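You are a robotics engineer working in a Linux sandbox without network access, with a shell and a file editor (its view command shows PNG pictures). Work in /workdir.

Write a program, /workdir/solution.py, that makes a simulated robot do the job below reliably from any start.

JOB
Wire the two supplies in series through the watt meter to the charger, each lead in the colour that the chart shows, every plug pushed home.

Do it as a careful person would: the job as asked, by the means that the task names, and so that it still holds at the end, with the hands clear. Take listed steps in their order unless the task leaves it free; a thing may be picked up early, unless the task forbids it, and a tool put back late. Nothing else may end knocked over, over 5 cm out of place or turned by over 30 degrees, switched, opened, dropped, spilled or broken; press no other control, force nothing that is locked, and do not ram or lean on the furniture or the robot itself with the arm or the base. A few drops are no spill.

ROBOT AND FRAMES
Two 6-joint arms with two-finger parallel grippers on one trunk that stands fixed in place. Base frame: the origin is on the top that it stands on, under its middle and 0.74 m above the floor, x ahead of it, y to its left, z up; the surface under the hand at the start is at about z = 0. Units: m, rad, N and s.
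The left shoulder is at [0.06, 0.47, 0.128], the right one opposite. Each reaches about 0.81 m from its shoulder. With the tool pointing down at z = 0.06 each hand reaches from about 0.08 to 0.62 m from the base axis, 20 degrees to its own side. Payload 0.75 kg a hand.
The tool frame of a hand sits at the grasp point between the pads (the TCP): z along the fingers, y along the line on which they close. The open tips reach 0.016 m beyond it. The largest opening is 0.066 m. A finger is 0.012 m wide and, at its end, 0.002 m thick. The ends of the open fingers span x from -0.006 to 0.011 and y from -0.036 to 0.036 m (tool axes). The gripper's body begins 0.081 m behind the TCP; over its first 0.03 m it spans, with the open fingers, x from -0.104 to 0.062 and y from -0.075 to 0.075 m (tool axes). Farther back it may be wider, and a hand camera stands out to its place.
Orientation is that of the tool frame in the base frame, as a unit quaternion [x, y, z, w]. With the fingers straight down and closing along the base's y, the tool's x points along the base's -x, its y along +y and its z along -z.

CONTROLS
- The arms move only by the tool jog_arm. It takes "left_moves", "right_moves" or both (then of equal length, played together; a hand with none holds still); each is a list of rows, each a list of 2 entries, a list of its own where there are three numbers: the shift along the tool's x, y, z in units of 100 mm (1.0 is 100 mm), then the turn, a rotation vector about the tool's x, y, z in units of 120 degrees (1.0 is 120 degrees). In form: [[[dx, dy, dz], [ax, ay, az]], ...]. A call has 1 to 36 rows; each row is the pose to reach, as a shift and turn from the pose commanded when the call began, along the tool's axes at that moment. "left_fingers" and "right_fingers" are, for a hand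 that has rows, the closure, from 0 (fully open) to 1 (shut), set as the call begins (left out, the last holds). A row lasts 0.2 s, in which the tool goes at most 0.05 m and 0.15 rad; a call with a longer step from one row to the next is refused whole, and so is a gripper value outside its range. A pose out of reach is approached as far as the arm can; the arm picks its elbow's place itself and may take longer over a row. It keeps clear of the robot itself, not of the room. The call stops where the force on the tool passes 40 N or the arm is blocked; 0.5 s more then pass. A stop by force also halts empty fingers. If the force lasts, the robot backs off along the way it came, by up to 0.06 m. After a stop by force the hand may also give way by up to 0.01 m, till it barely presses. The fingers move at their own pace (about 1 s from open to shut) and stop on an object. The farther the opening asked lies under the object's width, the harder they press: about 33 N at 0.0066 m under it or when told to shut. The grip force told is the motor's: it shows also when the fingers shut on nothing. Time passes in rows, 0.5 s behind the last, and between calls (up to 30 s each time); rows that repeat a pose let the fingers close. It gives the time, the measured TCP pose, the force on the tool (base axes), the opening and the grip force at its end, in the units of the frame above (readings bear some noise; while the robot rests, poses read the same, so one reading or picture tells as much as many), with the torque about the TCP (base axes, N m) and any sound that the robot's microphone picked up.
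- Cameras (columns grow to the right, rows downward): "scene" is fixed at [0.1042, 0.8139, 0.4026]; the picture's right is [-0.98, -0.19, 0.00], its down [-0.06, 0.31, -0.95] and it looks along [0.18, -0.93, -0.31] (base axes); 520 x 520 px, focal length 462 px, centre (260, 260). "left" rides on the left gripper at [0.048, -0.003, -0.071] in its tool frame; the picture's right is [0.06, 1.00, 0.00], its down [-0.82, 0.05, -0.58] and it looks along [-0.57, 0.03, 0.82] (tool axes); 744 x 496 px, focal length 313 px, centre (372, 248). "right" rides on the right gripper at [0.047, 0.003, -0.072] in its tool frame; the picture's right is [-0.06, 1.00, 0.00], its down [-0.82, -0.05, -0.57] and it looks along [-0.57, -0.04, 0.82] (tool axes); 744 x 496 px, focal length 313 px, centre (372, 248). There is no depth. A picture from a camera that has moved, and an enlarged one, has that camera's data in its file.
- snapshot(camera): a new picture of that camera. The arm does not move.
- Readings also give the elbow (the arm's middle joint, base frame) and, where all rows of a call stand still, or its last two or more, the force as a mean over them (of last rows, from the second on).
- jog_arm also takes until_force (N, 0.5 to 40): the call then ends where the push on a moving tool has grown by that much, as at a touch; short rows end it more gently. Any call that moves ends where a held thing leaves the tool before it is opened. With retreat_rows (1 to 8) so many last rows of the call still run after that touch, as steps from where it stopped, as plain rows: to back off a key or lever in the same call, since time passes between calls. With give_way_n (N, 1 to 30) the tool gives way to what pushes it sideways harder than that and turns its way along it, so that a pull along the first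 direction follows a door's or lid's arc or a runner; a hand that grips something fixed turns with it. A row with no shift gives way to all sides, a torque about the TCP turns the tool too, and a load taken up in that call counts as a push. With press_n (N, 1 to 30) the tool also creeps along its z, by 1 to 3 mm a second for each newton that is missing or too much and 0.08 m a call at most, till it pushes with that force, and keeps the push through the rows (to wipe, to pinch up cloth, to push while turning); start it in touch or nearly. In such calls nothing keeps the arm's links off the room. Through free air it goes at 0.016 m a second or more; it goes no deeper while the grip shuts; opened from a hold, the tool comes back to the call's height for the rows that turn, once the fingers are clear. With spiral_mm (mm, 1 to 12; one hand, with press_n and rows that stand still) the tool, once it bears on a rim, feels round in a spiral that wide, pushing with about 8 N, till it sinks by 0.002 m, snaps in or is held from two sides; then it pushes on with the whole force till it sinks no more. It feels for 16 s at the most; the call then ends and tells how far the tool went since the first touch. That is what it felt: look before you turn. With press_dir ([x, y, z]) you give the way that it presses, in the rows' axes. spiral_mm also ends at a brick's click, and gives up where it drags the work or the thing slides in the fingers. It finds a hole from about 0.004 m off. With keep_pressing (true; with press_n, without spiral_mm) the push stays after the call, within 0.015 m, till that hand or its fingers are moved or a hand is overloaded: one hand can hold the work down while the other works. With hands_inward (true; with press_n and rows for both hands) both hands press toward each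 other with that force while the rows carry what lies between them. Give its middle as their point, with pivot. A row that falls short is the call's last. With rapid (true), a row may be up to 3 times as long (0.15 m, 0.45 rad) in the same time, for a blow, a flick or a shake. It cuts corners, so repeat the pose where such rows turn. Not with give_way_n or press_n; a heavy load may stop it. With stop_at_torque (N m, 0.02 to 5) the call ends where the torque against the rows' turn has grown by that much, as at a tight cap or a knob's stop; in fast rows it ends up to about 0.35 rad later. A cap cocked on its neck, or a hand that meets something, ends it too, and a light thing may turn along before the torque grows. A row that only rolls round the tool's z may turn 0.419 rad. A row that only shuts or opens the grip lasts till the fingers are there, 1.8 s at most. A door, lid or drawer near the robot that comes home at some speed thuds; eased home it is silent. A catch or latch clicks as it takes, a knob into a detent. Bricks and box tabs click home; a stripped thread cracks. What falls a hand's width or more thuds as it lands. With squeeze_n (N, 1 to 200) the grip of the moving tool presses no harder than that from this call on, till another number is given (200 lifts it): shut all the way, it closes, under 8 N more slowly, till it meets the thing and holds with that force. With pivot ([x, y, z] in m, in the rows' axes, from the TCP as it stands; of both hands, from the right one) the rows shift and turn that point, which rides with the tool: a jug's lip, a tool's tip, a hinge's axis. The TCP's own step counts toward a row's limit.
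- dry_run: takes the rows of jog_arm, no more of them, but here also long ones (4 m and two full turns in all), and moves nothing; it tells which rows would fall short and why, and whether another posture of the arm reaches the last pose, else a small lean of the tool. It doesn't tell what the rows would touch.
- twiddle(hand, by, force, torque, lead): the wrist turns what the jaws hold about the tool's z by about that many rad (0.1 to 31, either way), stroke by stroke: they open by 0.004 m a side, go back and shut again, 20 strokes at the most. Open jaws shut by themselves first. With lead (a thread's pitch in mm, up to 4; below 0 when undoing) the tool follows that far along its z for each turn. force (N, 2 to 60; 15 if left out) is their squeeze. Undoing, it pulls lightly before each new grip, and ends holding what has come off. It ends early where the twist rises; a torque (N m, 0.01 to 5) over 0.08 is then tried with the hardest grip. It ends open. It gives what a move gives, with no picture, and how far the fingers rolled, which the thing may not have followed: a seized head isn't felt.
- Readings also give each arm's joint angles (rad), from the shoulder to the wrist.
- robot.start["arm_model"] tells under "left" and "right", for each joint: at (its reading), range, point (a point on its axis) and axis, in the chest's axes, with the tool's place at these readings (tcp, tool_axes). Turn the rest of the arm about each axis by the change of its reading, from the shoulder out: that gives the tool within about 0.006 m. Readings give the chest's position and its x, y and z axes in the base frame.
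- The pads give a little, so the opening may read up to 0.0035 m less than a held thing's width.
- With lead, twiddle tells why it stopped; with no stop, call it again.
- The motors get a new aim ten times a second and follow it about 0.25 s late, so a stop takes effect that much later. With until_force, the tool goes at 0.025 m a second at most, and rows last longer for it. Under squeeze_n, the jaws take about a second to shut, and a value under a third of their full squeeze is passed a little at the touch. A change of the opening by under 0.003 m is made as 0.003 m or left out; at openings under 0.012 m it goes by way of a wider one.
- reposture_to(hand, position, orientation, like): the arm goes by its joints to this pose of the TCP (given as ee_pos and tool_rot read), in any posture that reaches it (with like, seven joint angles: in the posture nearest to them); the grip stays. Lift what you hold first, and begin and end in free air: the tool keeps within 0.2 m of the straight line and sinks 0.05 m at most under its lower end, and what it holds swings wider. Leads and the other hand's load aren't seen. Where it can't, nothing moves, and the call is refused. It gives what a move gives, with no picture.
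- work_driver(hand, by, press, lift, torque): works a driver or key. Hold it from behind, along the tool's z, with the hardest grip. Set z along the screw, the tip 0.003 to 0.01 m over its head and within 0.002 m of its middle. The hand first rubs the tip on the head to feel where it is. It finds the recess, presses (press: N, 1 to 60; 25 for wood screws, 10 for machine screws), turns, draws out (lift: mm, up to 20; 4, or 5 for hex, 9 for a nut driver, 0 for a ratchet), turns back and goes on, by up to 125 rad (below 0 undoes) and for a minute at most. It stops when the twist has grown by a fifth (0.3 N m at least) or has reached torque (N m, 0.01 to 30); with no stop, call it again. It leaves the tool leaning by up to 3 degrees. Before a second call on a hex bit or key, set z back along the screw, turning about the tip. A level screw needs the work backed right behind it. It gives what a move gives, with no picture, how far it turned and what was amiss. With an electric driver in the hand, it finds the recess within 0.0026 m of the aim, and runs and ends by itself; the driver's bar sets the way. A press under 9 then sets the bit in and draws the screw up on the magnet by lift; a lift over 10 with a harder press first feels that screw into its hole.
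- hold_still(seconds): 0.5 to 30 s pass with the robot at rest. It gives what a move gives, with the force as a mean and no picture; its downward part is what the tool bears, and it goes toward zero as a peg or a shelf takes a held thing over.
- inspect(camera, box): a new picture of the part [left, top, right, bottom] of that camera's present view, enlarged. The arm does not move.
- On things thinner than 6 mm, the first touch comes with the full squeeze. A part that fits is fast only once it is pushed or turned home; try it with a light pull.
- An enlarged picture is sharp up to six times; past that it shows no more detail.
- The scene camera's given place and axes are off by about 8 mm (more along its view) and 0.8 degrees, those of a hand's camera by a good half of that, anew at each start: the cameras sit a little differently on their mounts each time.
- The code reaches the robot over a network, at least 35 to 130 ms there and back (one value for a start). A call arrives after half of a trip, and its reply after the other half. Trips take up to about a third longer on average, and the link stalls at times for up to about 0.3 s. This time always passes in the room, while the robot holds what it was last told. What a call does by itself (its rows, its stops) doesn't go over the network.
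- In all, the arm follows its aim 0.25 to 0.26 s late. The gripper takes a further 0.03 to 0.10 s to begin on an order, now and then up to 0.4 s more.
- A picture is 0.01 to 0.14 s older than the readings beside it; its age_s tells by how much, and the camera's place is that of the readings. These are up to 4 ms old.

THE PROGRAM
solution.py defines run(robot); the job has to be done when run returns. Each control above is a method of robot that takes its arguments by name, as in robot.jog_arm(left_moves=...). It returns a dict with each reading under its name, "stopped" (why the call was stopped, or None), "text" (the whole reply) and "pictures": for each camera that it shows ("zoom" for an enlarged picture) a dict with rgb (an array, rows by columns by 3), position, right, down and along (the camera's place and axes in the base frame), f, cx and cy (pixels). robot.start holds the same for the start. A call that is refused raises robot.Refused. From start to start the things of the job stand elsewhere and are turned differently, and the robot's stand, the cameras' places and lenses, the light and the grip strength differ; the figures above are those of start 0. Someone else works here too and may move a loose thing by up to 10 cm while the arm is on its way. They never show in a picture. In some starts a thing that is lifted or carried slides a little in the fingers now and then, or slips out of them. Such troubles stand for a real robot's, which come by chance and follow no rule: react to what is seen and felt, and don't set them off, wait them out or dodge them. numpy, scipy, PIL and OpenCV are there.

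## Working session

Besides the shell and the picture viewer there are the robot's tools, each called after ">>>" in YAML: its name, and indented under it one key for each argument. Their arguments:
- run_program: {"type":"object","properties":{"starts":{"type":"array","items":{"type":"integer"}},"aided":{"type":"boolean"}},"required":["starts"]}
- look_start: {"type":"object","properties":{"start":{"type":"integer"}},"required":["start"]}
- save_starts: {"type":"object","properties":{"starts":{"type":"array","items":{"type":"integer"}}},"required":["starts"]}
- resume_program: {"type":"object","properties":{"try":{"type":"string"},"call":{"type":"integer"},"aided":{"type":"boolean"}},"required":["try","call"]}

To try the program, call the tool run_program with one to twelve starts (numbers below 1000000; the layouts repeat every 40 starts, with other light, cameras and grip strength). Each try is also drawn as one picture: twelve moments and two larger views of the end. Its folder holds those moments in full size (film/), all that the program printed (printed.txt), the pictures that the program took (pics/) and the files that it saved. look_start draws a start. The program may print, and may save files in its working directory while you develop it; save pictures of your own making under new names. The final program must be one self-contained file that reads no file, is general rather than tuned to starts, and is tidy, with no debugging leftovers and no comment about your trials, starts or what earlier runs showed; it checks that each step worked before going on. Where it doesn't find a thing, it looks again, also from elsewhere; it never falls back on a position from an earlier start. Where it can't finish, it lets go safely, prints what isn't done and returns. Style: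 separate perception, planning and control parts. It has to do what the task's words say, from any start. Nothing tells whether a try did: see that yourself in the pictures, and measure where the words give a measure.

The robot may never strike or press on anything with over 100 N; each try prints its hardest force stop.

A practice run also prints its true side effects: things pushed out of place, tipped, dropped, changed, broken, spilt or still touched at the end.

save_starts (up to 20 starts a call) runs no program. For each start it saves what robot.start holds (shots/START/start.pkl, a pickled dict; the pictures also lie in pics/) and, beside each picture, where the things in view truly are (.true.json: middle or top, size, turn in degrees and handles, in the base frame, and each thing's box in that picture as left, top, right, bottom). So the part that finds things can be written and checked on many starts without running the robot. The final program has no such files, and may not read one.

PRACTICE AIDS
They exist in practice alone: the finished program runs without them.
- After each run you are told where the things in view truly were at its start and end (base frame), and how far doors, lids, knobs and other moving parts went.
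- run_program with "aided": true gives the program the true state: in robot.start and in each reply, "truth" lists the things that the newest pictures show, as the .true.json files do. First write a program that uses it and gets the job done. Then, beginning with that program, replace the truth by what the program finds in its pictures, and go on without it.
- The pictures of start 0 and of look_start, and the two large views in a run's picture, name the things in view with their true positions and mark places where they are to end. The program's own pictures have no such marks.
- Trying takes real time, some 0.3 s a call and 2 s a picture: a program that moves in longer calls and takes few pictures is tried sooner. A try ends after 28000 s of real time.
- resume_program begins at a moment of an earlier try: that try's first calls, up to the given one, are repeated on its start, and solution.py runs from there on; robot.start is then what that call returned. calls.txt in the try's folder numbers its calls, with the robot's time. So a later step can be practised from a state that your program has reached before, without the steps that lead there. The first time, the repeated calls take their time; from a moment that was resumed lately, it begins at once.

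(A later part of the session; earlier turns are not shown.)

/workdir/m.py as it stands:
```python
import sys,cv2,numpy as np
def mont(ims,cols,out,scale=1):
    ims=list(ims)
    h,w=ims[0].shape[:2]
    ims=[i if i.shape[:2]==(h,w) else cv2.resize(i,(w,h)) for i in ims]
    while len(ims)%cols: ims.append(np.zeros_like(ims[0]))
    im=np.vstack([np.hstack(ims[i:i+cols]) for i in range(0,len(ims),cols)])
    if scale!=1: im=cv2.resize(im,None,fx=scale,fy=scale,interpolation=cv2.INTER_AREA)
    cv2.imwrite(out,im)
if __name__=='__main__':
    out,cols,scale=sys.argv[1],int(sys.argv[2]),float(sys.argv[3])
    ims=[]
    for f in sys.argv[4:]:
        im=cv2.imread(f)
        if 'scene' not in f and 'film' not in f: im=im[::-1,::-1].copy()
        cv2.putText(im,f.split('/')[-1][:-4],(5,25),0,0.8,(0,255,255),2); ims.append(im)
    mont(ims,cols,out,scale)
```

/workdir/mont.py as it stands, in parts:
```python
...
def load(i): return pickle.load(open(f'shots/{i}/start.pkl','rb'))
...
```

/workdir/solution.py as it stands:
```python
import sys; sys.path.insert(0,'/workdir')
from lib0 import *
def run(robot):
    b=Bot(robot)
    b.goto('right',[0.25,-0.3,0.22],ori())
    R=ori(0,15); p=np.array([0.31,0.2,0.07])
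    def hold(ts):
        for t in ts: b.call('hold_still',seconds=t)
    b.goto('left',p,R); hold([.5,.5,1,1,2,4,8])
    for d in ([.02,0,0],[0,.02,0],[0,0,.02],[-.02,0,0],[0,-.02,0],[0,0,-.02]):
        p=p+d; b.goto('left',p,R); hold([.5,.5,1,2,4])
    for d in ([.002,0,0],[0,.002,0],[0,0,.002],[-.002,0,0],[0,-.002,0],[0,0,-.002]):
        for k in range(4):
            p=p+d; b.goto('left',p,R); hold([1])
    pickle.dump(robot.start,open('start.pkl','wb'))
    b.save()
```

View /workdir/tmp/a.png

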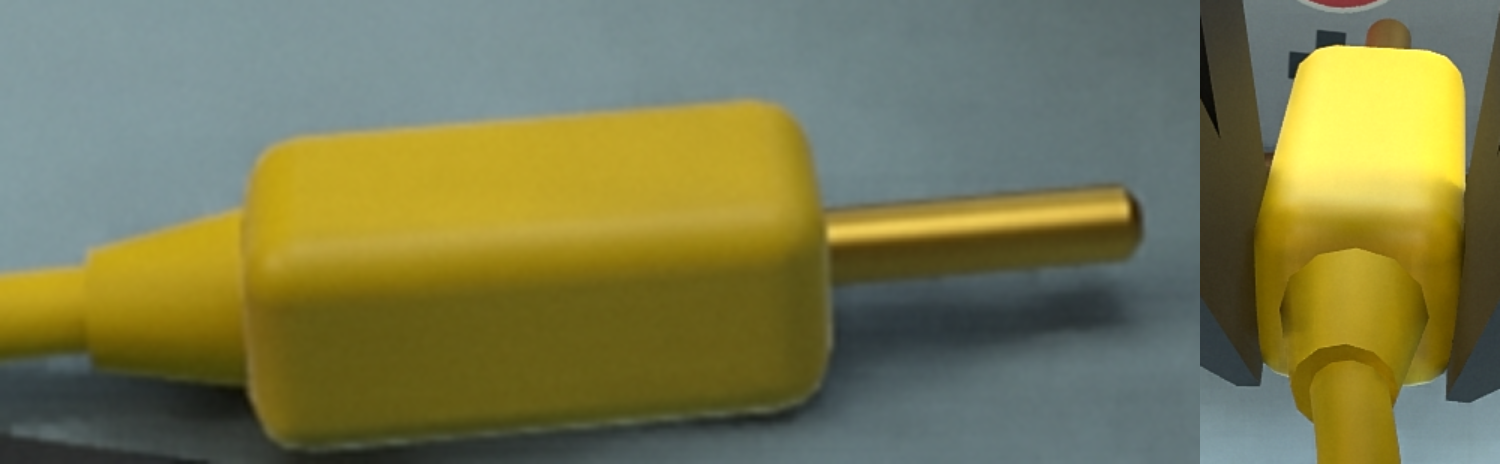

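```bash
cd /workdir
mkdir -p src; cat > src/a_head.py <<'EOF'
"""Wire two supplies in series through a watt meter to a charger with five banana leads.

The file has four parts: the known shapes of the things, perception, planning and control.
Lengths are in metres and angles in radians. The rig's frame has its origin on the bench under
the middle of the front panel, x into the panel, y to the left and z up. A plug's frame has its
origin where the pin leaves the body, x along the pin and z up.
"""
import heapq
import itertools
from dataclasses import dataclass, field

import cv2
import numpy as np
from scipy import ndimage
from scipy.spatial.transform import Rotation

# ======================================================================================
# Known shapes
# ======================================================================================

MM = 0.001
DEG = np.pi / 180

# Socket name: (place along the panel, brightness of the panel between disc and white rim).
SOCKETS = {
    "supply 1 -": (0.2625, 0.7), "supply 1 +": (0.2225, 0.7),
    "supply 2 -": (0.1675, 0.7), "supply 2 +": (0.1275, 0.7),
    "meter in -": (0.0638, 0.2), "meter in +": (0.0238, 0.2),
    "meter out -": (-0.0280, 0.2), "meter out +": (-0.0680, 0.2),
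    "charger -": (-0.1520, 0.03), "charger +": (-0.1920, 0.03),
}
SOCKET_HEIGHT = 0.038
RIM_RADIUS, RIM_WIDTH = 9.2 * MM, 0.9 * MM
RIG_HALF_WIDTH, RIG_DEPTH, RIG_HEIGHT = 0.2975, 0.175, 0.086

BODY_LENGTH, BODY_HALF, BODY_ROUND = 35 * MM, 6.5 * MM, 2.0 * MM
PIN_LENGTH, PIN_RADIUS, PIN_ROUND = 20 * MM, 2.0 * MM, 1.3 * MM
BOOT_LENGTH, BOOT_RADII = 10 * MM, (5.0 * MM, 3.3 * MM)
CABLE_RADIUS, CABLE_LENGTH = 2.2 * MM, 0.29


def socket_point(name):
    """Middle of a socket's mouth in the rig's frame."""
    return np.array([0.0, SOCKETS[name][0], SOCKET_HEIGHT])


# ======================================================================================
# Geometry
# ======================================================================================

def rotation(vector):
    return Rotation.from_rotvec(vector).as_matrix()


def rotation_vector(matrix):
    return Rotation.from_matrix(matrix).as_rotvec()


def unit(vectors):
    vectors = np.asarray(vectors, float)
    return vectors / np.maximum(np.linalg.norm(vectors, axis=-1, keepdims=True), 1e-12)


def wrap(angle):
    return (angle + np.pi) % (2 * np.pi) - np.pi


class Pose:
    """A rigid placement. `pose(points)` maps points from its frame to the parent's."""

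    def __init__(self, p=(0, 0, 0), R=None):
        self.p = np.array(p, float)
        self.R = np.eye(3) if R is None else np.array(R, float)

    @staticmethod
    def flat(x, y, yaw, z=0.0):
        return Pose([x, y, z], rotation([0, 0, yaw]))

    def __call__(self, points):
        return np.asarray(points, float) @ self.R.T + self.p

    def __matmul__(self, other):
        return Pose(self(other.p), self.R @ other.R)

    @property
    def inverse(self):
        return Pose(-self.R.T @ self.p, self.R.T)

    @property
    def yaw(self):
        return float(np.arctan2(self.R[1, 0], self.R[0, 0]))

    def moved(self, twist):
        """Shifted by twist[:3] and turned about its own origin by twist[3:], in parent axes."""
        return Pose(self.p + twist[:3], rotation(twist[3:]) @ self.R)

    def shifted(self, shift):
        return Pose(self.p + shift, self.R)

    def twist_from(self, other):
        return np.r_[self.p - other.p, rotation_vector(self.R @ other.R.T)]

EOF
cat > src/b_view.py <<'EOF'

# ======================================================================================
# Perception: pictures
# ======================================================================================

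class View:
    """One picture with its lens, and its camera's pose as the arm reads it."""

    def __init__(self, picture):
        self.rgb = np.ascontiguousarray(picture["rgb"][..., :3], np.float32)
        self.f = float(picture["f"])
        self.centre = np.array([picture["cx"], picture["cy"]], float) - 0.5
        axes = np.column_stack([picture["right"], picture["down"], picture["along"]])
        self.read = Pose(picture["position"], Rotation.from_matrix(axes).as_matrix())

    def project(self, points):
        """Pixels of points given in the camera's frame; those behind it fall far outside."""
        depth = points[..., 2:]
        return np.where(depth > 0.01, points[..., :2] / np.maximum(depth, 0.01) * self.f + self.centre, -1e4)

    def rays(self, pixels):
        flat = (pixels - self.centre) / self.f
        return np.concatenate([flat, np.ones_like(flat[..., :1])], -1)

    def shows(self, pixels, margin=1):
        size = np.array(self.rgb.shape[1::-1])
        return np.all((pixels >= margin) & (pixels <= size - 1 - margin), -1)

    def sample(self, pixels):
        """Colours at a two-dimensional array of pixels."""
        return cv2.remap(self.rgb, pixels.astype(np.float32), None, cv2.INTER_LINEAR,
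                         borderMode=cv2.BORDER_REPLICATE)


def numeric_jacobian(residuals, pose):
    """Residuals at a pose and their derivatives by its twist."""
    base = residuals(pose)
    return base, np.column_stack([(residuals(pose.moved(step)) - base) / 1e-5 for step in np.eye(6) * 1e-5])


def robust_pose_fit(residuals, pose, prior, prior_weight, rounds=6):
    """Fit a pose to residuals given in standard deviations, some of which are outliers.

    Returns the pose, the information that the residuals alone hold, and their weights.
    """
    for step in range(rounds):
        values, jacobian = numeric_jacobian(residuals, pose)
        scale = 1.5 * 2.0 ** max(0, rounds - 4 - step)
        weights = 1 / (1 + (values / scale) ** 2) ** 2
        information = jacobian.T @ (jacobian * weights[:, None])
        gradient = jacobian.T @ (values * weights) + prior_weight @ pose.twist_from(prior)
        pose = pose.moved(-np.linalg.solve(information + prior_weight, gradient))
    return pose, information, weights


def parabola_peaks(scores):
    """Place and height of each row's highest value, between samples."""
    best = np.clip(scores.argmax(1), 1, scores.shape[1] - 2)
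    low, mid, high = (scores[np.arange(len(scores)), best + k] for k in (-1, 0, 1))
    shift = np.clip((high - low) / np.maximum(2 * (2 * mid - low - high), 1e-9), -1, 1)
    return best + shift, np.where((mid >= low) & (mid >= high), mid, 0.0)

EOF
cat > src/c_panel.py <<'EOF'

# ======================================================================================
# Perception: the sockets on the front panel
# ======================================================================================

PANEL_STEP = 0.4 * MM


def panel_picture(view, camera, ys, zs):
    """The panel's plane seen square on, for a camera pose in the rig's frame."""
    y, z = np.meshgrid(ys, zs)
    pixels = view.project(camera.inverse(np.stack([np.zeros_like(y), y, z], -1)))
    return view.sample(pixels), view.shows(pixels)


def rim_scores(image, seen, pixel_size):
    """For each place in a panel picture, how much of a socket's rim lies round it (0 to 1)."""
    blur = max(0.3 * MM, 0.4 * pixel_size) / PANEL_STEP
    level = cv2.GaussianBlur(np.log(image[..., 1] + 12), (0, 0), blur)
    slopes = np.stack(np.gradient(level)[::-1])
    slopes *= seen / (np.linalg.norm(slopes, axis=0) + 0.03)
    y, x = np.mgrid[-30:31, -30:31] * PANEL_STEP
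    radius = np.hypot(x, y) + 1e-9
    best = np.zeros(level.shape)
    for scale in (0.93, 1.0, 1.07):
        ring = np.exp(-0.5 * ((radius - (RIM_RADIUS - 0.7 * MM) * scale) / (0.3 * MM)) ** 2)
        ring /= ring.sum()
        score = sum(cv2.filter2D(slope, -1, (ring * along / radius).astype(np.float32))
                    for slope, along in zip(slopes, (x, y)))
        best = np.maximum(best, score)
    return best


def find_discs(view, camera, ys, zs):
    """Places on the panel that look like sockets, as rows of (y, z, score, redness, blueness)."""
    image, seen = panel_picture(view, camera, ys, zs)
    if seen.sum() < 500:
        return np.zeros((0, 5))
    scores = rim_scores(image, seen, np.linalg.norm(camera.p[[0, 2]] - [0, SOCKET_HEIGHT]) / view.f)
    peaks = (scores == ndimage.maximum_filter(scores, 25)) & (scores > 0.25)
    shade = np.log(image + 12)
    turn = np.linspace(0, 2 * np.pi, 24, endpoint=False)
    discs = []
    for row, column in zip(*np.nonzero(peaks)):
        disc, panel = (
            np.array([ndimage.map_coordinates(shade[..., k], [row + r * np.sin(turn), column + r * np.cos(turn)],
                                              order=0, mode="nearest") for k in range(3)])
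            for r in (6.8 * MM / PANEL_STEP, 12 * MM / PANEL_STEP))
        discs.append([ys[column], zs[row], scores[row, column], np.percentile(disc[0] - disc[1], 65),
                      np.percentile(panel[2] - panel[0], 65)])
    return np.array(discs).reshape(-1, 5)


def match_discs(discs, reach, slack):
    """Name the discs by the sockets' spacing and colours.

    `reach` is how far the row may lie from its place and `slack` how far it may be turned or
    scaled. Returns a score and {socket: (y, z) where it appears}.
    """
    names = list(SOCKETS)
    model = np.array([SOCKETS[name][0] + 1j * SOCKET_HEIGHT for name in names])
    found = discs[:, 0] + 1j * discs[:, 1]
    red = np.array([name.endswith("+") for name in names])
    blue = np.array([name.startswith("meter") for name in names])
    fits = np.where(red[:, None], discs[:, 3] > 0.35, discs[:, 3] < 0.55)
    fits &= np.where(blue[:, None], discs[:, 4] > 0.35, discs[:, 4] < 0.6)
    pairs = np.argwhere(fits & (np.abs(model[:, None] - found) < reach))
    guesses = [(1.0, found[j] - model[i]) for i, j in pairs]
    for (i, j), (k, m) in itertools.combinations(pairs, 2):
        if i != k and j != m:
            gain = (found[m] - found[j]) / (model[k] - model[i])
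            if abs(gain - 1) < slack:
                guesses.append((gain, found[j] - gain * model[i]))
    best = (0.0, {})
    for gain, shift in guesses:
        miss = np.abs((gain * model + shift)[:, None] - found)
        worth = fits * discs[:, 2] * np.clip(1 - (miss / (5 * MM)) ** 2, 0, 1)
        matched = np.nonzero(worth.max(1) > 0.1)[0]
        places = found[worth.argmax(1)][matched]
        score = worth.max(1).sum() - 0.1 * np.mean(np.abs(places - model[matched]) / reach) ** 2
        if score > best[0]:
            best = (score, {names[i]: (place.real, place.imag) for i, place in zip(matched, places)})
    return best


def panel_hits(view, camera, pixels):
    """Where the rays through these pixels meet the panel's plane, as (y, z)."""
    rays = view.rays(pixels) @ camera.R.T
    return camera.p[1:] - rays[..., 1:] * camera.p[0] / np.maximum(rays[..., :1], 1e-3)


def rim_pixels(view, camera, name, span):
    """Pixels on the middle of a socket's white rim, looked for within `span` of its place."""
    centre = socket_point(name)
    turn = np.linspace(0, 2 * np.pi, 48, endpoint=False)
    spokes = np.column_stack([np.zeros_like(turn), np.cos(turn), np.sin(turn)])
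    pixel_size = np.linalg.norm(camera.p - centre) / view.f
    step, half = 0.1 * MM, int((1.0 * MM + 2 * pixel_size) / (0.1 * MM))
    radii = RIM_RADIUS + np.arange(-half - int(span / step), half + int(span / step) + 1) * step
    pixels = view.project(camera.inverse(centre + spokes[:, None] * radii[:, None]))
    profiles = np.lib.stride_tricks.sliding_window_view(view.sample(pixels)[..., 1], 2 * half + 1, axis=1)
    profiles = profiles - profiles.mean(2, keepdims=True)
    across = np.arange(-half, half + 1) * step
    shape = np.clip((across + RIM_WIDTH / 2) / step + 0.5, 0, 1)
    shape -= np.clip((across - RIM_WIDTH / 2) / step + 0.5, 0, 1) * (1 - SOCKETS[name][1])
    shape = ndimage.gaussian_filter1d(shape, max(0.8 * pixel_size, 0.12 * MM) / step, mode="nearest")
    likeness = profiles @ unit(shape - shape.mean()) / np.sqrt((profiles ** 2).sum(2) + 4.0 * len(shape))
    place, height = parabola_peaks(likeness)
    good = (height > 0.75) & view.shows(pixels).all(1)
    radius = radii[half] + place[good] * step
    return view.project(camera.inverse(centre + spokes[good] * radius[:, None]))


@dataclass
class PanelFix:
    """A camera's pose in the rig's frame, measured on the sockets' rims."""
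    camera: Pose
    information: np.ndarray
    support: dict


def fit_rims(view, camera, prior, prior_weight):
    """Refine a camera pose on all the rims that it shows."""
    fix = None
    for span in (2.0 * MM, 0.9 * MM, 0.6 * MM):
        rims = {name: rim_pixels(view, camera, name, span) for name in SOCKETS
                if view.shows(view.project(camera.inverse(socket_point(name))), -20)}
        rims = {name: pixels for name, pixels in rims.items() if len(pixels) >= 12}
        if not rims:
            return None
        owner = np.concatenate([[name] * len(pixels) for name, pixels in rims.items()])
        pixels = np.vstack(list(rims.values()))
        centres = np.array([socket_point(name) for name in owner])
        sigma = np.hypot(0.6 * np.linalg.norm(centres - camera.p, axis=1) / view.f, 0.08 * MM)

        def residuals(pose):
            return (np.linalg.norm(panel_hits(view, pose, pixels) - centres[:, 1:], axis=1) - RIM_RADIUS) / sigma

        camera, information, weights = robust_pose_fit(residuals, camera, prior, prior_weight)
        fix = PanelFix(camera, information, {name: weights[owner == name].sum() / 48 for name in rims})
    return fix if max(fix.support.values()) > 0.3 else None


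def locate_panel(view, prior, covariance, reach, slack=0.08):
    """Measure a camera's pose in the rig's frame, starting from a rough one. None if unseen."""
    ys = np.arange(-0.21 - reach, 0.28 + reach, PANEL_STEP)
    row = np.column_stack([np.zeros_like(ys), ys, np.full_like(ys, SOCKET_HEIGHT)])
    ys = ys[view.shows(view.project(prior.inverse(row)), -0.2 * view.f)]
    margin = min(reach, 0.035) + 0.012
    if len(ys) < 50 or prior.p[0] > -0.03:
        return None
    discs = find_discs(view, prior, ys, np.arange(-margin, margin, PANEL_STEP) + SOCKET_HEIGHT)
    _, places = match_discs(discs, reach, slack)
    if not places:
        return None
    pixels = view.project(prior.inverse([[0, y, z] for y, z in places.values()]))
    centres = np.array([socket_point(name)[1:] for name in places])
    weight = np.linalg.inv(covariance)
    camera = prior
    for _ in range(6):
        values, jacobian = numeric_jacobian(
            lambda pose: (panel_hits(view, pose, pixels) - centres).ravel() / (0.6 * MM), camera)
        camera = camera.moved(-np.linalg.solve(jacobian.T @ jacobian + weight,
                                               jacobian.T @ values + weight @ camera.twist_from(prior)))
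    return fit_rims(view, camera, prior, weight)

EOF
cat > dev.py <<'EOF'
import glob,pickle,json,sys,time,os
for _f in sorted(glob.glob('/workdir/src/*.py')): exec(compile(open(_f).read(),_f,'exec'))
np.set_printoptions(suppress=True,linewidth=200,precision=2)
from m import mont
def views(run):
    out=[]; last=None
    for n,k,r,*c in pickle.load(open(run+'/log.pkl','rb')):
        if 'left_ee_pos' in r: last=r
        for cam,p in r.get('pictures',{}).items():
            v=View(p); v.hand=k.get('camera',cam); v.kind=n; v.reading=last; v.truth=r.get('truth'); out.append(v)
    return out
def draw(im,px,col=(0,255,0),s=1):
    for u in np.reshape(px,(-1,2)):
        if np.all(np.abs(u)<5000): cv2.circle(im,tuple(np.round((u+.5)*s*16-8).astype(int).tolist()),12,col,-1,cv2.LINE_AA,4)
EOF
cat > t1.py <<'EOF'
from dev import *
rig=Pose.flat(0.467-0.085,0.022,0)
cov=np.diag([.012]*3+[3*DEG]*3)**2
for v in views('runs/005_start0')[:48]+views('runs/006_start0')[4:14]:
    t=time.time(); pr=rig.inverse@v.read; f=locate_panel(v,pr,cov,0.03,0.15)
    if f is None: print(v.hand,'none'); continue
    d=f.camera.twist_from(pr); sd=np.sqrt(np.diag(np.linalg.inv(f.information+np.linalg.inv(cov))))
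    print(v.hand[0],v.kind[0],v.read.p,(d[:3]*1000).round(1),(d[3:]/DEG).round(1),'sd',(sd[:3]*1000).round(1),(sd[3:]/DEG).round(1),' '.join('%.1f'%x for x in f.support.values()))
print(time.time()-t)
EOF
python3 t1.py
```

```text
l s [0.24 0.29 0.11] [  0.3  -1.8 -10.2] [-2.8  0.2  2.2] sd [0.8 0.4 1.4] [0.1 0.6 0.2] 0.9 0.4 0.7 1.0
l i [0.24 0.29 0.1 ] [  0.4   3.6 -12.9] [-3.5 -0.6  0.2] sd [1.  1.8 1.4] [0.2 0.6 0.6] 0.8 0.4
l s [0.24 0.24 0.11] [ -0.   -1.8 -10.4] [-2.6  0.4  2.2] sd [0.5 0.2 1.2] [0.  0.5 0.1] 0.9 1.0 0.4 0.5 0.9
l i [0.24 0.24 0.11] [ -1.6   0.1 -13.7] [-2.9 -1.   1.5] sd [0.4 0.5 0.9] [0.1 0.4 0.2] 0.8 0.8 0.4
l s [0.24 0.18 0.11] [ 0.6 -1.3 -9.2] [-2.5  0.9  2.1] sd [0.6 0.3 1.3] [0.1 0.5 0.1] 0.3 0.9 1.0 0.5 0.9
l i [0.24 0.18 0.11] [ -0.7  -2.8 -13. ] [-2.3 -0.6  2.6] sd [0.5 0.5 1. ] [0.1 0.4 0.2] 0.3 0.8 0.9
l s [0.24 0.12 0.1 ] [ 1.6 -1.2 -7.9] [-2.5  1.5  2. ] sd [0.5 0.1 1.2] [0.  0.5 0. ] 0.6 0.3 0.9 1.0 1.0 0.4
l i [0.24 0.12 0.1 ] [  0.7  -1.4 -10.2] [-2.5  0.6  2.1] sd [0.4 0.5 0.9] [0.1 0.4 0.2] 0.3 0.7 0.9
l s [0.24 0.06 0.11] [ 2.1 -0.7 -6.5] [-2.5  2.   1.9] sd [0.5 0.1 1. ] [0.  0.4 0. ] 1.0 0.3 1.0 1.0 0.9
l i [0.24 0.06 0.11] [ 1.9  0.8 -6.5] [-2.7  2.   1.4] sd [0.5 1.  0.8] [0.2 0.4 0.3] 1.0 1.0
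l s [ 0.25 -0.    0.11] [ 2.6 -0.3 -6. ] [-2.5  2.1  1.6] sd [0.4 0.1 0.9] [0.  0.4 0. ] 0.5 0.6 1.0 1.0 0.5 1.0
l i [ 0.25 -0.    0.11] [ 2.9 -0.  -5.7] [-2.5  2.3  1.5] sd [0.3 0.5 0.6] [0.1 0.3 0.2] 0.9 1.0 0.5
l s [ 0.21 -0.01  0.17] [ 3.5 -0.4 -4. ] [-2.3  2.1  1.6] sd [0.9 0.3 1.2] [0.1 0.4 0.1] 0.9 1.0 1.0 1.0 0.2 0.5
l i [ 0.21 -0.01  0.17] [ 2.3 -0.5 -6.3] [-2.3  1.4  1.7] sd [0.5 0.2 0.6] [0.  0.2 0.1] 0.9 0.9 1.0 0.9 0.2
l s [0.21 0.08 0.18] [ 2.1 -1.8 -5.8] [-2.3  1.6  2. ] sd [0.8 0.3 1. ] [0.  0.3 0. ] 0.9 1.0 0.9 0.9 0.9 1.0
l i [0.21 0.08 0.18] [ 0.3 -1.8 -8.7] [-2.2  0.7  2.1] sd [0.7 0.3 0.6] [0.1 0.2 0.1] 0.9 0.9 0.9 0.9
l s [0.2  0.19 0.18] [-0.4 -2.8 -7.4] [-2.4  1.3  2.2] sd [0.9 0.3 1.2] [0.  0.4 0.1] 0.5 1.0 0.9 0.9 0.4 0.9 0.6
l i [0.2  0.19 0.18] [ -2.5  -3.1 -10.5] [-2.4  0.3  2.2] sd [0.5 0.7 0.7] [0.1 0.2 0.1] 0.5 0.9 0.9 0.9
l s [0.2  0.32 0.18] [-0.7 -2.3 -8.8] [-2.8  0.9  1.9] sd [1.5 0.9 1.4] [0.2 0.5 0.2] 0.9 1.0 0.9 0.9
l i [0.2  0.32 0.18] [ -2.2  -2.5 -10.6] [-2.8  0.3  1.9] sd [0.7 0.4 0.6] [0.1 0.2 0.1] 0.9 0.9 0.9 0.9
l s [0.21 0.23 0.18] [-0.3 -3.2 -6.5] [-2.4  1.9  2.2] sd [1.  0.4 1.3] [0.1 0.4 0.1] 0.8 0.9 1.0 1.0 0.5
l i [0.21 0.23 0.18] [-1.  -2.5 -8.4] [-2.5  1.4  2.1] sd [0.7 0.5 0.6] [0.1 0.2 0.1] 0.9 0.9 1.0 0.6
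l s [0.21 0.13 0.18] [ 0.4 -2.  -5.7] [-2.3  2.2  2.1] sd [0.8 0.3 1.1] [0.  0.4 0.1] 0.9 0.9 1.0 0.9 0.9 0.7
l i [0.21 0.13 0.18] [ 0.7 -1.8 -5.8] [-2.4  2.3  2. ] sd [0.7 0.4 0.6] [0.1 0.2 0.1] 1.0 1.0 1.0 0.8
r s [ 0.24 -0.25  0.11] [-2.4 -4.6 -4.6] [-1.3  0.9 -0.9] sd [3.2 2.  2.6] [0.6 0.8 0.9] 1.0 0.4
right none
r s [ 0.24 -0.19  0.11] [-0.  -5.7 -5. ] [-1.3  1.2 -0.3] sd [1.4 0.7 1.6] [0.1 0.7 0.3] 1.0 1.0
r i [ 0.24 -0.19  0.11] [ 0.3 -6.2 -5.5] [-0.6  1.2 -0.4] sd [1.4 3.6 2.2] [2.9 0.7 0.7] 1.0
r s [ 0.24 -0.13  0.11] [ 1.6 -6.  -5.5] [-1.4  1.6 -0.1] sd [0.8 0.4 1.5] [0.1 0.6 0.1] 0.8 1.0 1.0
r i [ 0.24 -0.13  0.11] [ 1.6 -6.2 -5.5] [-1.3  1.5 -0. ] sd [0.5 1.  0.9] [0.2 0.4 0.3] 1.0 1.0
r s [ 0.24 -0.07  0.11] [ 1.8 -6.2 -7.4] [-1.5  1.2  0. ] sd [0.6 0.3 1.3] [0.  0.5 0.1] 0.5 0.6 1.0 0.6
r i [ 0.24 -0.07  0.11] [ 1.9 -6.1 -7.6] [-1.4  1.2  0.1] sd [0.5 1.  1. ] [0.1 0.4 0.3] 1.0 0.6
r s [ 0.24 -0.01  0.11] [ 2.5 -5.9 -8. ] [-1.5  1.5  0.2] sd [0.5 0.1 1.1] [0.  0.5 0. ] 0.3 0.3 1.0 1.0 0.5 1.0
r i [ 0.24 -0.01  0.11] [ 1.6 -5.6 -9.5] [-1.5  0.9  0.2] sd [0.5 1.  0.9] [0.2 0.4 0.3] 1.0 1.0
r s [0.24 0.05 0.11] [ 3.1 -6.1 -9.1] [-1.5  1.6  0.5] sd [0.5 0.1 1.1] [0.  0.4 0. ] 0.7 0.7 0.9 0.7 1.0
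r i [0.24 0.05 0.11] [  2.9  -7.1 -10. ] [-1.4  1.3  0.9] sd [0.3 0.6 0.7] [0.1 0.3 0.2] 0.7 1.0 0.6
r s [0.2  0.03 0.17] [ 3.  -1.8 -6.1] [-1.3  2.2  0.9] sd [1.  0.3 1.3] [0.1 0.4 0.1] 0.6 1.0 0.9 0.9 0.7
r i [0.2  0.03 0.17] [ 0.6 -1.9 -8.4] [-1.2  1.3  1. ] sd [0.6 0.3 0.6] [0.1 0.2 0.1] 1.0 1.0 1.0 0.7
r s [ 0.2  -0.07  0.18] [ 1.8 -0.8 -4.1] [-1.2  2.   0.4] sd [1.1 0.8 1.4] [0.1 0.5 0.1] 0.5 1.0 0.9 0.9
r i [ 0.2  -0.07  0.18] [-0.1 -2.5 -5.6] [-0.9  1.4  0.7] sd [1.4 1.5 0.9] [0.3 0.3 0.3] 1.0 1.0
r s [ 0.2  -0.14  0.18] [ 2.5 -3.1 -2.4] [-0.9  1.9  0.3] sd [1.5 0.7 1.5] [0.1 0.5 0.1] 0.9 0.3 1.0 0.9
r i [ 0.2  -0.14  0.18] [ 1.2 -3.2 -4.3] [-0.9  1.4  0.4] sd [0.8 1.9 0.9] [0.3 0.3 0.4] 1.0 1.0
r s [ 0.2  -0.27  0.18] [-1.7 -0.8  1. ] [-0.9  1.3 -0.6] sd [3.8 2.5 2.4] [0.6 0.7 0.6] 0.9 0.9
r i [ 0.2  -0.28  0.18] [-0.  -3.  -2.6] [-0.5  0.8  0. ] sd [1.7 1.1 1. ] [0.2 0.3 0.3] 1.0 1.0
r s [ 0.2  -0.18  0.18] [ 3.3 -4.3 -1.5] [-0.7  1.8  0.3] sd [1.3 0.8 1.3] [0.1 0.4 0.2] 0.9 0.9 0.9 1.0
r i [ 0.2  -0.18  0.18] [ 2.  -4.8 -4.5] [-0.6  1.   0.4] sd [0.6 0.3 0.6] [0.1 0.2 0.1] 1.0 1.0 1.0 1.0
r s [ 0.21 -0.08  0.18] [ 4.8 -4.8 -4. ] [-0.8  1.8  0.5] sd [0.8 0.3 1. ] [0.1 0.3 0.1] 0.9 0.9 1.0 0.9 0.8 1.0
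r i [ 0.21 -0.08  0.18] [ 2.7 -4.8 -6.6] [-0.8  0.9  0.5] sd [0.6 0.4 0.5] [0.1 0.2 0.1] 1.0 0.9 1.0 1.0
l s [0.26 0.23 0.11] [ 0.4 -2.2 -8.4] [-2.6  0.5  2.5] sd [1.1 0.7 1.2] [0.1 0.6 0.2] 0.8 0.6
l s [0.28 0.25 0.11] [ 0.1 -2.6 -8.7] [-2.6  0.3  2.5] sd [1.  0.8 1. ] [0.2 0.6 0.3] 0.7 0.7
l s [0.28 0.24 0.11] [ 0.3 -2.1 -8.7] [-2.7  0.2  2.4] sd [0.9 0.6 1. ] [0.2 0.6 0.2] 0.9 0.7
l s [0.28 0.24 0.11] [ 0.4 -1.9 -8.6] [-2.8  0.4  2.3] sd [0.8 0.6 0.9] [0.2 0.5 0.2] 0.9 0.7
l s [0.28 0.24 0.11] [ 0.7 -1.7 -8.6] [-2.8  0.4  2.2] sd [0.8 0.6 0.9] [0.2 0.5 0.2] 0.9 0.7
l i [0.28 0.24 0.11] [ 2.  -4.7 -8.8] [-0.4  0.6  2.6] sd [0.8 3.2 0.8] [2.9 0.5 0.5] 0.9
l s [0.28 0.24 0.11] [ 0.6 -2.  -8.3] [-2.7  0.4  2.3] sd [0.9 0.6 1. ] [0.2 0.6 0.2] 0.9 0.7
l s [0.28 0.24 0.11] [-0.2 -2.1 -8.9] [-2.6 -0.1  2.5] sd [1.  0.7 1.1] [0.2 0.7 0.3] 0.9 0.6
l s [0.28 0.24 0.11] [-0.1 -2.2 -8.8] [-2.6  0.1  2.4] sd [1.2 0.8 1.3] [0.2 0.8 0.3] 0.8 0.5
l s [0.28 0.24 0.1 ] [ 0.1 -1.8 -8.8] [-2.6  0.1  2.4] sd [1.5 0.9 1.5] [0.3 1.  0.4] 0.8 0.5
0.07916140556335449
```

```bash
cd /workdir; cat > src/d_plug.py <<'EOF'

# ======================================================================================
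# Perception: one plug's exact pose, from its outline
# ======================================================================================

def plug_parts():
    """Points on the surfaces of a plug's three convex parts: body, pin and boot."""
    angles = np.linspace(0, np.pi / 2, 6)
    octant = np.array([[np.cos(a) * np.cos(b), np.cos(a) * np.sin(b), np.sin(a)] for a in angles for b in angles])
    core = np.array([BODY_LENGTH / 2, BODY_HALF, BODY_HALF]) - BODY_ROUND
    body = np.vstack([(core + octant * BODY_ROUND) * signs for signs in itertools.product((-1, 1), repeat=3)])
    turn = np.linspace(0, 2 * np.pi, 24, endpoint=False)

    def lathe(profile):
        return np.vstack([np.column_stack([np.full(24, x), r * np.cos(turn), r * np.sin(turn)]) for x, r in profile])

    nose = [(PIN_LENGTH - PIN_ROUND * (1 - np.sin(a)), PIN_RADIUS - PIN_ROUND * (1 - np.cos(a))) for a in angles]
    return {"body": body - [BODY_LENGTH / 2, 0, 0], "pin": lathe([(0, PIN_RADIUS)] + nose),
            "boot": lathe([(-BODY_LENGTH, BOOT_RADII[0]), (-BODY_LENGTH - BOOT_LENGTH, BOOT_RADII[1])])}


PLUG_PARTS = plug_parts()
PIN_TIP = np.array([PIN_LENGTH, 0, 0])


def plug_outline(view, plug, spacing=0.7 * MM):
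    """Points on a plug's outline as the camera sees it, their outward normals, and which are pin."""
    hulls = {}
    for part, points in PLUG_PARTS.items():
        pixels = view.project(plug(points)).astype(np.float32)
        order = cv2.convexHull(pixels, returnPoints=False)[:, 0]
        hulls[part] = (points[order], pixels[order])
    margin = 0.5 * MM * view.f / plug.p[2]
    points, normals, on_pin = [], [], []
    for part, (corners, pixels) in hulls.items():
        corners, pixels = np.vstack([corners, corners[:1]]), np.vstack([pixels, pixels[:1]])
        way = np.r_[0, np.cumsum(np.linalg.norm(np.diff(pixels, axis=0), axis=1))]
        stops = np.arange(0, way[-1], spacing * view.f / plug.p[2] * (0.6 if part == "pin" else 1))
        sides = np.diff(pixels, axis=0)[np.searchsorted(way, stops, "right") - 1]
        spots = np.column_stack([np.interp(stops, way, corners[:, k]) for k in range(3)])
        others = [hull for other, (_, hull) in hulls.items() if other != part]
        free = np.array([all(cv2.pointPolygonTest(hull, (float(u), float(v)), True) < -margin for hull in others)
                         for u, v in view.project(plug(spots))], bool)
        free &= spots[:, 0] > -BODY_LENGTH - BOOT_LENGTH + 1 * MM
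        points.append(spots[free])
        normals.append(unit(sides[free] @ [[0, -1], [1, 0]]))
        on_pin.append(np.full(free.sum(), part == "pin"))
    return np.vstack(points), np.vstack(normals), np.concatenate(on_pin)


def tint(rgb, colour):
    """How strongly colours lean to a lead's colour or to the pins' brass, as a log ratio."""
    red, green, blue = np.moveaxis(np.log(np.maximum(rgb, 0) + 10), -1, 0)
    if colour == "red":
        return red - green - 0.5 * np.abs(green - blue)
    if colour == "yellow":
        return np.minimum(red, green + 0.2) - blue
    if colour == "brass":
        return red - blue
    return 5.0 - np.maximum(np.maximum(red, green), blue) - np.abs(red - blue)


def outline_edges(view, plug, colour, span):
    """Look across the model's outline for the real one.

    Returns the model's points and normals, the pixels found, which were found, and which are pin.
    """
    points, normals, on_pin = plug_outline(view, plug)
    pixels = view.project(plug(points))
    scale = view.f / plug.p[2]
    step, side = 0.5, int(max(4, 0.9 * MM * scale))
    reach = int(max(span * scale, 2) / step)
    offsets = np.arange(-reach - side, reach + side + 1) * step
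    lines = view.sample(pixels[:, None] + normals[:, None] * offsets[:, None])
    slope = np.linalg.norm(ndimage.gaussian_filter1d(lines, 1.6, axis=1, order=1), axis=2)[:, side:-side]
    smooth = ndimage.uniform_filter1d(lines, 3, axis=1)
    tints = np.where(on_pin[:, None], tint(smooth, "brass"), tint(smooth, colour))
    inside, outside = tints[:, :-2 * side], tints[:, 2 * side:]
    gate = np.clip((inside - outside - 0.12) / 0.25, 0, 1) * np.clip((inside - np.where(on_pin, 0, 0.3)[:, None]) / 0.2, 0, 1)
    nearness = 1 - 0.3 * np.linspace(-1, 1, slope.shape[1]) ** 2
    crest = (slope == ndimage.maximum_filter1d(slope, 5, axis=1))
    choice = (crest * gate * np.sqrt(slope) * nearness)[:, 1:-1].argmax(1) + 1
    rows = np.arange(len(points))
    place, height = parabola_peaks(slope[rows[:, None], choice[:, None] + [-1, 0, 1]])
    found = (height > 0.8) & (gate[rows, choice] > 0.3) & view.shows(pixels, 4)
    return points, normals, pixels + normals * ((choice + place - 1 - reach) * step)[:, None], found, on_pin


@dataclass
class PlugFix:
    """A plug's pose in the camera's frame, and the shares of its outline that were seen there."""
    pose: Pose
    body: float
    front: float
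    pin: float

    @property
    def score(self):
        return self.body + 0.5 * self.front + 0.5 * self.pin


def fit_plug(view, colour, guess, prior, covariance, spans=(3, 2, 1, 0.6, 0.5)):
    """Fit a plug's model to a picture. Poses are in the camera's frame. None if it isn't there."""
    plug, weight = guess, np.linalg.inv(covariance)
    for span in spans:
        if plug.p[2] < 0.05 or not view.shows(view.project(plug.p), -30):
            return None
        points, normals, targets, found, on_pin = outline_edges(view, plug, colour, span * MM)
        if found.sum() < 15:
            return None
        sigma = np.hypot(0.5, max(0.08, 0.3 * (span - 0.5)) * MM * view.f / plug.p[2])

        def residuals(pose):
            return ((view.project(pose(points[found])) - targets[found]) * normals[found]).sum(1) / sigma

        plug, _, weights = robust_pose_fit(residuals, plug, prior, weight, rounds=4)
    agreed = np.zeros(len(points))
    agreed[found] = weights > 0.3
    front = ~on_pin & (points[:, 0] > -BODY_ROUND)
    return PlugFix(plug, *(agreed[part].sum() / max(part.sum(), 1) for part in (~on_pin, front, on_pin)))


def plug_covariance(plug, shifts, turns):
    """Uncertainty of a plug's pose, given along and about its own axes."""
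    axes = np.kron(np.eye(2), plug.R)
    return axes @ np.diag(np.r_[shifts, turns]) ** 2 @ axes.T

EOF
cat >> dev.py <<'EOF'
def true_plugs(truth):
    out=[]
    for t in truth:
        if 'plug' in t['name']:
            R=rotation([0,0,(t['yaw']+90)*DEG])@rotation([0,(t['tilt']-90)*DEG,0])
            out.append((t['name'].split()[0],Pose(np.array(t['centre'])+R@[0.0075,0,0],R)))
    return out
def show_plug(v,pose,colour,size=300,gain=1.3):
    pts,nrm,tg,found,on=outline_edges(v,pose,colour,0.6*MM); px=v.project(pose(pts))
    c=(px.min(0)+px.max(0))/2; h=(px.max(0)-px.min(0)).max()*0.62; s=size/(2*h)
    M=np.array([[s,0,size/2-s*c[0]],[0,s,size/2-s*c[1]]]); im=cv2.warpAffine((v.rgb[...,::-1]*gain).clip(0,255).astype('u1'),M,(size,size),flags=cv2.INTER_CUBIC)
    draw(im,(px*s+M[:,2])[found]); draw(im,(px*s+M[:,2])[~found],(255,0,255)); return im[::-1,::-1].copy()
EOF
cat > t2.py <<'EOF'
from dev import *
rig=Pose.flat(0.467-0.085,0.022,0)
cov=np.diag([.006]*3+[1*DEG]*3)**2
ims=[]
for v in views('runs/005_start0')[48:57]+views('runs/006_start0')[0:14]:
    pr=(rig.inverse@v.read).moved(np.r_[0,-.002,-.008,-2.6*DEG,1*DEG,2.2*DEG]); f=locate_panel(v,pr,cov,0.02,0.1)
    cam=rig@(f.camera if f else pr)
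    tool=np.array(v.reading['left_ee_pos'])
    col,P=min(true_plugs(v.truth),key=lambda a:np.linalg.norm(a[1].p-tool)+(a[0]!='yellow'))
    g=cam.inverse@P; t=time.time()
    fx=fit_plug(v,col,g,g,plug_covariance(g,[.01]*3,[5*DEG]*3))
    if fx is None: print('none'); continue
    W=cam@fx.pose; d=W.twist_from(P)
    print(v.kind[0],f is not None,(d[:3]*1000).round(1),(d[3:]/DEG).round(1),'%.2f %.2f %.2f'%(fx.body,fx.front,fx.pin),'tip cam',fx.pose(PIN_TIP)*1000,'tip-sock',((rig.inverse@W)(PIN_TIP)-socket_point('supply 1 +'))*1000)
    ims.append(show_plug(v,fx.pose,col,400))
print(time.time()-t)
mont([ims[i] for i in (0,2,4,7,9,12,14,18)],4,'tmp/a.png')
EOF
python3 t2.py
```

```text
s True [ 7.1  2.1 -7.9] [-1.4  3.2  0.5] 0.64 1.00 1.00 tip cam [ -3.13 -41.92 160.96] tip-sock [-71.06 -80.6  -40.08]
s True [10.9  4.4 -9.4] [-3.5  0.9  0.9] 0.68 0.46 1.00 tip cam [  0.89  -8.89 149.48] tip-sock [-67.3  -78.25 -41.24]
s True [ 15.7   7.3 -10.6] [-4.1  0.   0.5] 0.72 0.62 1.00 tip cam [  0.68   7.16 149.58] tip-sock [-62.46 -75.47 -42.24]
s True [15.6  7.  -9.7] [-4.2 -0.2  0.4] 0.77 0.62 1.00 tip cam [ -0.65  13.24 146.16] tip-sock [-62.54 -75.75 -41.3 ]
s True [-4.3 -3.1  1.1] [10.1 14.1 -1.4] 0.27 0.08 0.00 tip cam [  1.19  11.44 122.21] tip-sock [-85.11 -81.89 -32.65]
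s True [-0.7 -1.   3.4] [10.9  6.2 -0.2] 0.17 0.00 0.00 tip cam [  0.62  17.76 124.56] tip-sock [-82.41 -77.62  -4.75]
s True [ 7.8 -0.3 -5.6] [ 2.6  0.7 -0.3] 0.61 0.67 0.69 tip cam [ -0.63  12.44 135.67] tip-sock [-19.76  -7.45  -3.76]
i True [ 9.4  0.  -6. ] [ 3.7  1.  -0.5] 0.51 0.42 1.00 tip cam [ -0.57  12.44 135.43] tip-sock [-18.09  -7.21  -4.29]
s True [-1.2 -1.2 -1.9] [ 1.2 -4.6  0.9] 0.02 0.00 0.29 tip cam [ 36.17  49.99 342.65] tip-sock [-28.86  -7.96   1.76]
s True [ 16.3   7.8 -24.3] [-13.1  -3.3   0.8] 0.86 0.52 0.74 tip cam [  9.68 -35.07 188.58] tip-sock [-61.87 -74.97 -56.24]
s True [ 7.1  2.3 -8.8] [-2.6  2.   0.8] 0.63 0.93 1.00 tip cam [  8.28  -2.01 143.24] tip-sock [-71.08 -80.32 -40.77]
s True [ 8.2  2.6 -8.3] [-2.1  1.1  1. ] 0.62 0.75 1.00 tip cam [  7.12  16.96 127.21] tip-sock [-70.07 -79.96 -39.95]
s True [ 8.5  2.7 -7.6] [-2.3  1.5  0. ] 0.57 0.60 1.00 tip cam [ -0.14  16.89 126.43] tip-sock [-65.76 -85.75 -39.41]
s True [ 8.  -0.1 -7. ] [ 1.1  1.9 -0.1] 0.54 0.71 0.92 tip cam [ -0.2   16.75 125.29] tip-sock [-16.53  -9.11  -7.67]
s True [ 7.2 -0.2 -6. ] [-1.   0.4 -0.1] 0.60 0.93 0.70 tip cam [ -0.34  16.81 125.09] tip-sock [ 1.72  2.7  -5.6 ]
s True [ 7.9 -0.4 -6.5] [-1.5  1.  -0.2] 0.56 0.79 0.78 tip cam [ -0.4   16.63 125.61] tip-sock [ 4.4   0.51 -7.38]
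s True [ 7.9 -0.3 -6.6] [-0.6  0.6 -0.2] 0.61 0.93 0.70 tip cam [ -0.24  16.77 125.19] tip-sock [ 5.43 -0.37 -6.31]
s True [ 8.1 -0.5 -6.7] [-0.9  0.6 -0.2] 0.62 0.93 0.65 tip cam [ -0.24  16.76 125.31] tip-sock [ 5.6  -0.62 -6.43]
i True [ 9.6 -0.3 -8.1] [-1.9  0.1 -0. ] 0.40 0.57 0.84 tip cam [ -0.32  16.87 125.82] tip-sock [ 7.07 -1.36 -7.63]
s True [ 7.9 -0.6 -6.4] [-0.7 -0.  -0.4] 0.60 0.79 0.55 tip cam [ -0.35  17.01 124.94] tip-sock [ 5.4  -1.76 -7.88]
s True [ 6.4 -0.2 -4.6] [-0.4 -3.1 -0.5] 0.57 0.57 0.70 tip cam [ -0.4   18.27 122.1 ] tip-sock [ 3.88 -2.45 -6.53]
s True [ 5.9 -0.1 -4.7] [-0.7 -6.5 -0.7] 0.56 0.57 0.82 tip cam [ -0.55  19.52 120.06] tip-sock [ 3.28 -3.32 -5.43]
s True [ 6.6 -0.1 -5.6] [ 0.5 -0.9 -0.7] 0.58 0.57 0.52 tip cam [ -0.32  18.29 122.2 ] tip-sock [ 4.07 -4.36 -9.78]
0.02893543243408203
```

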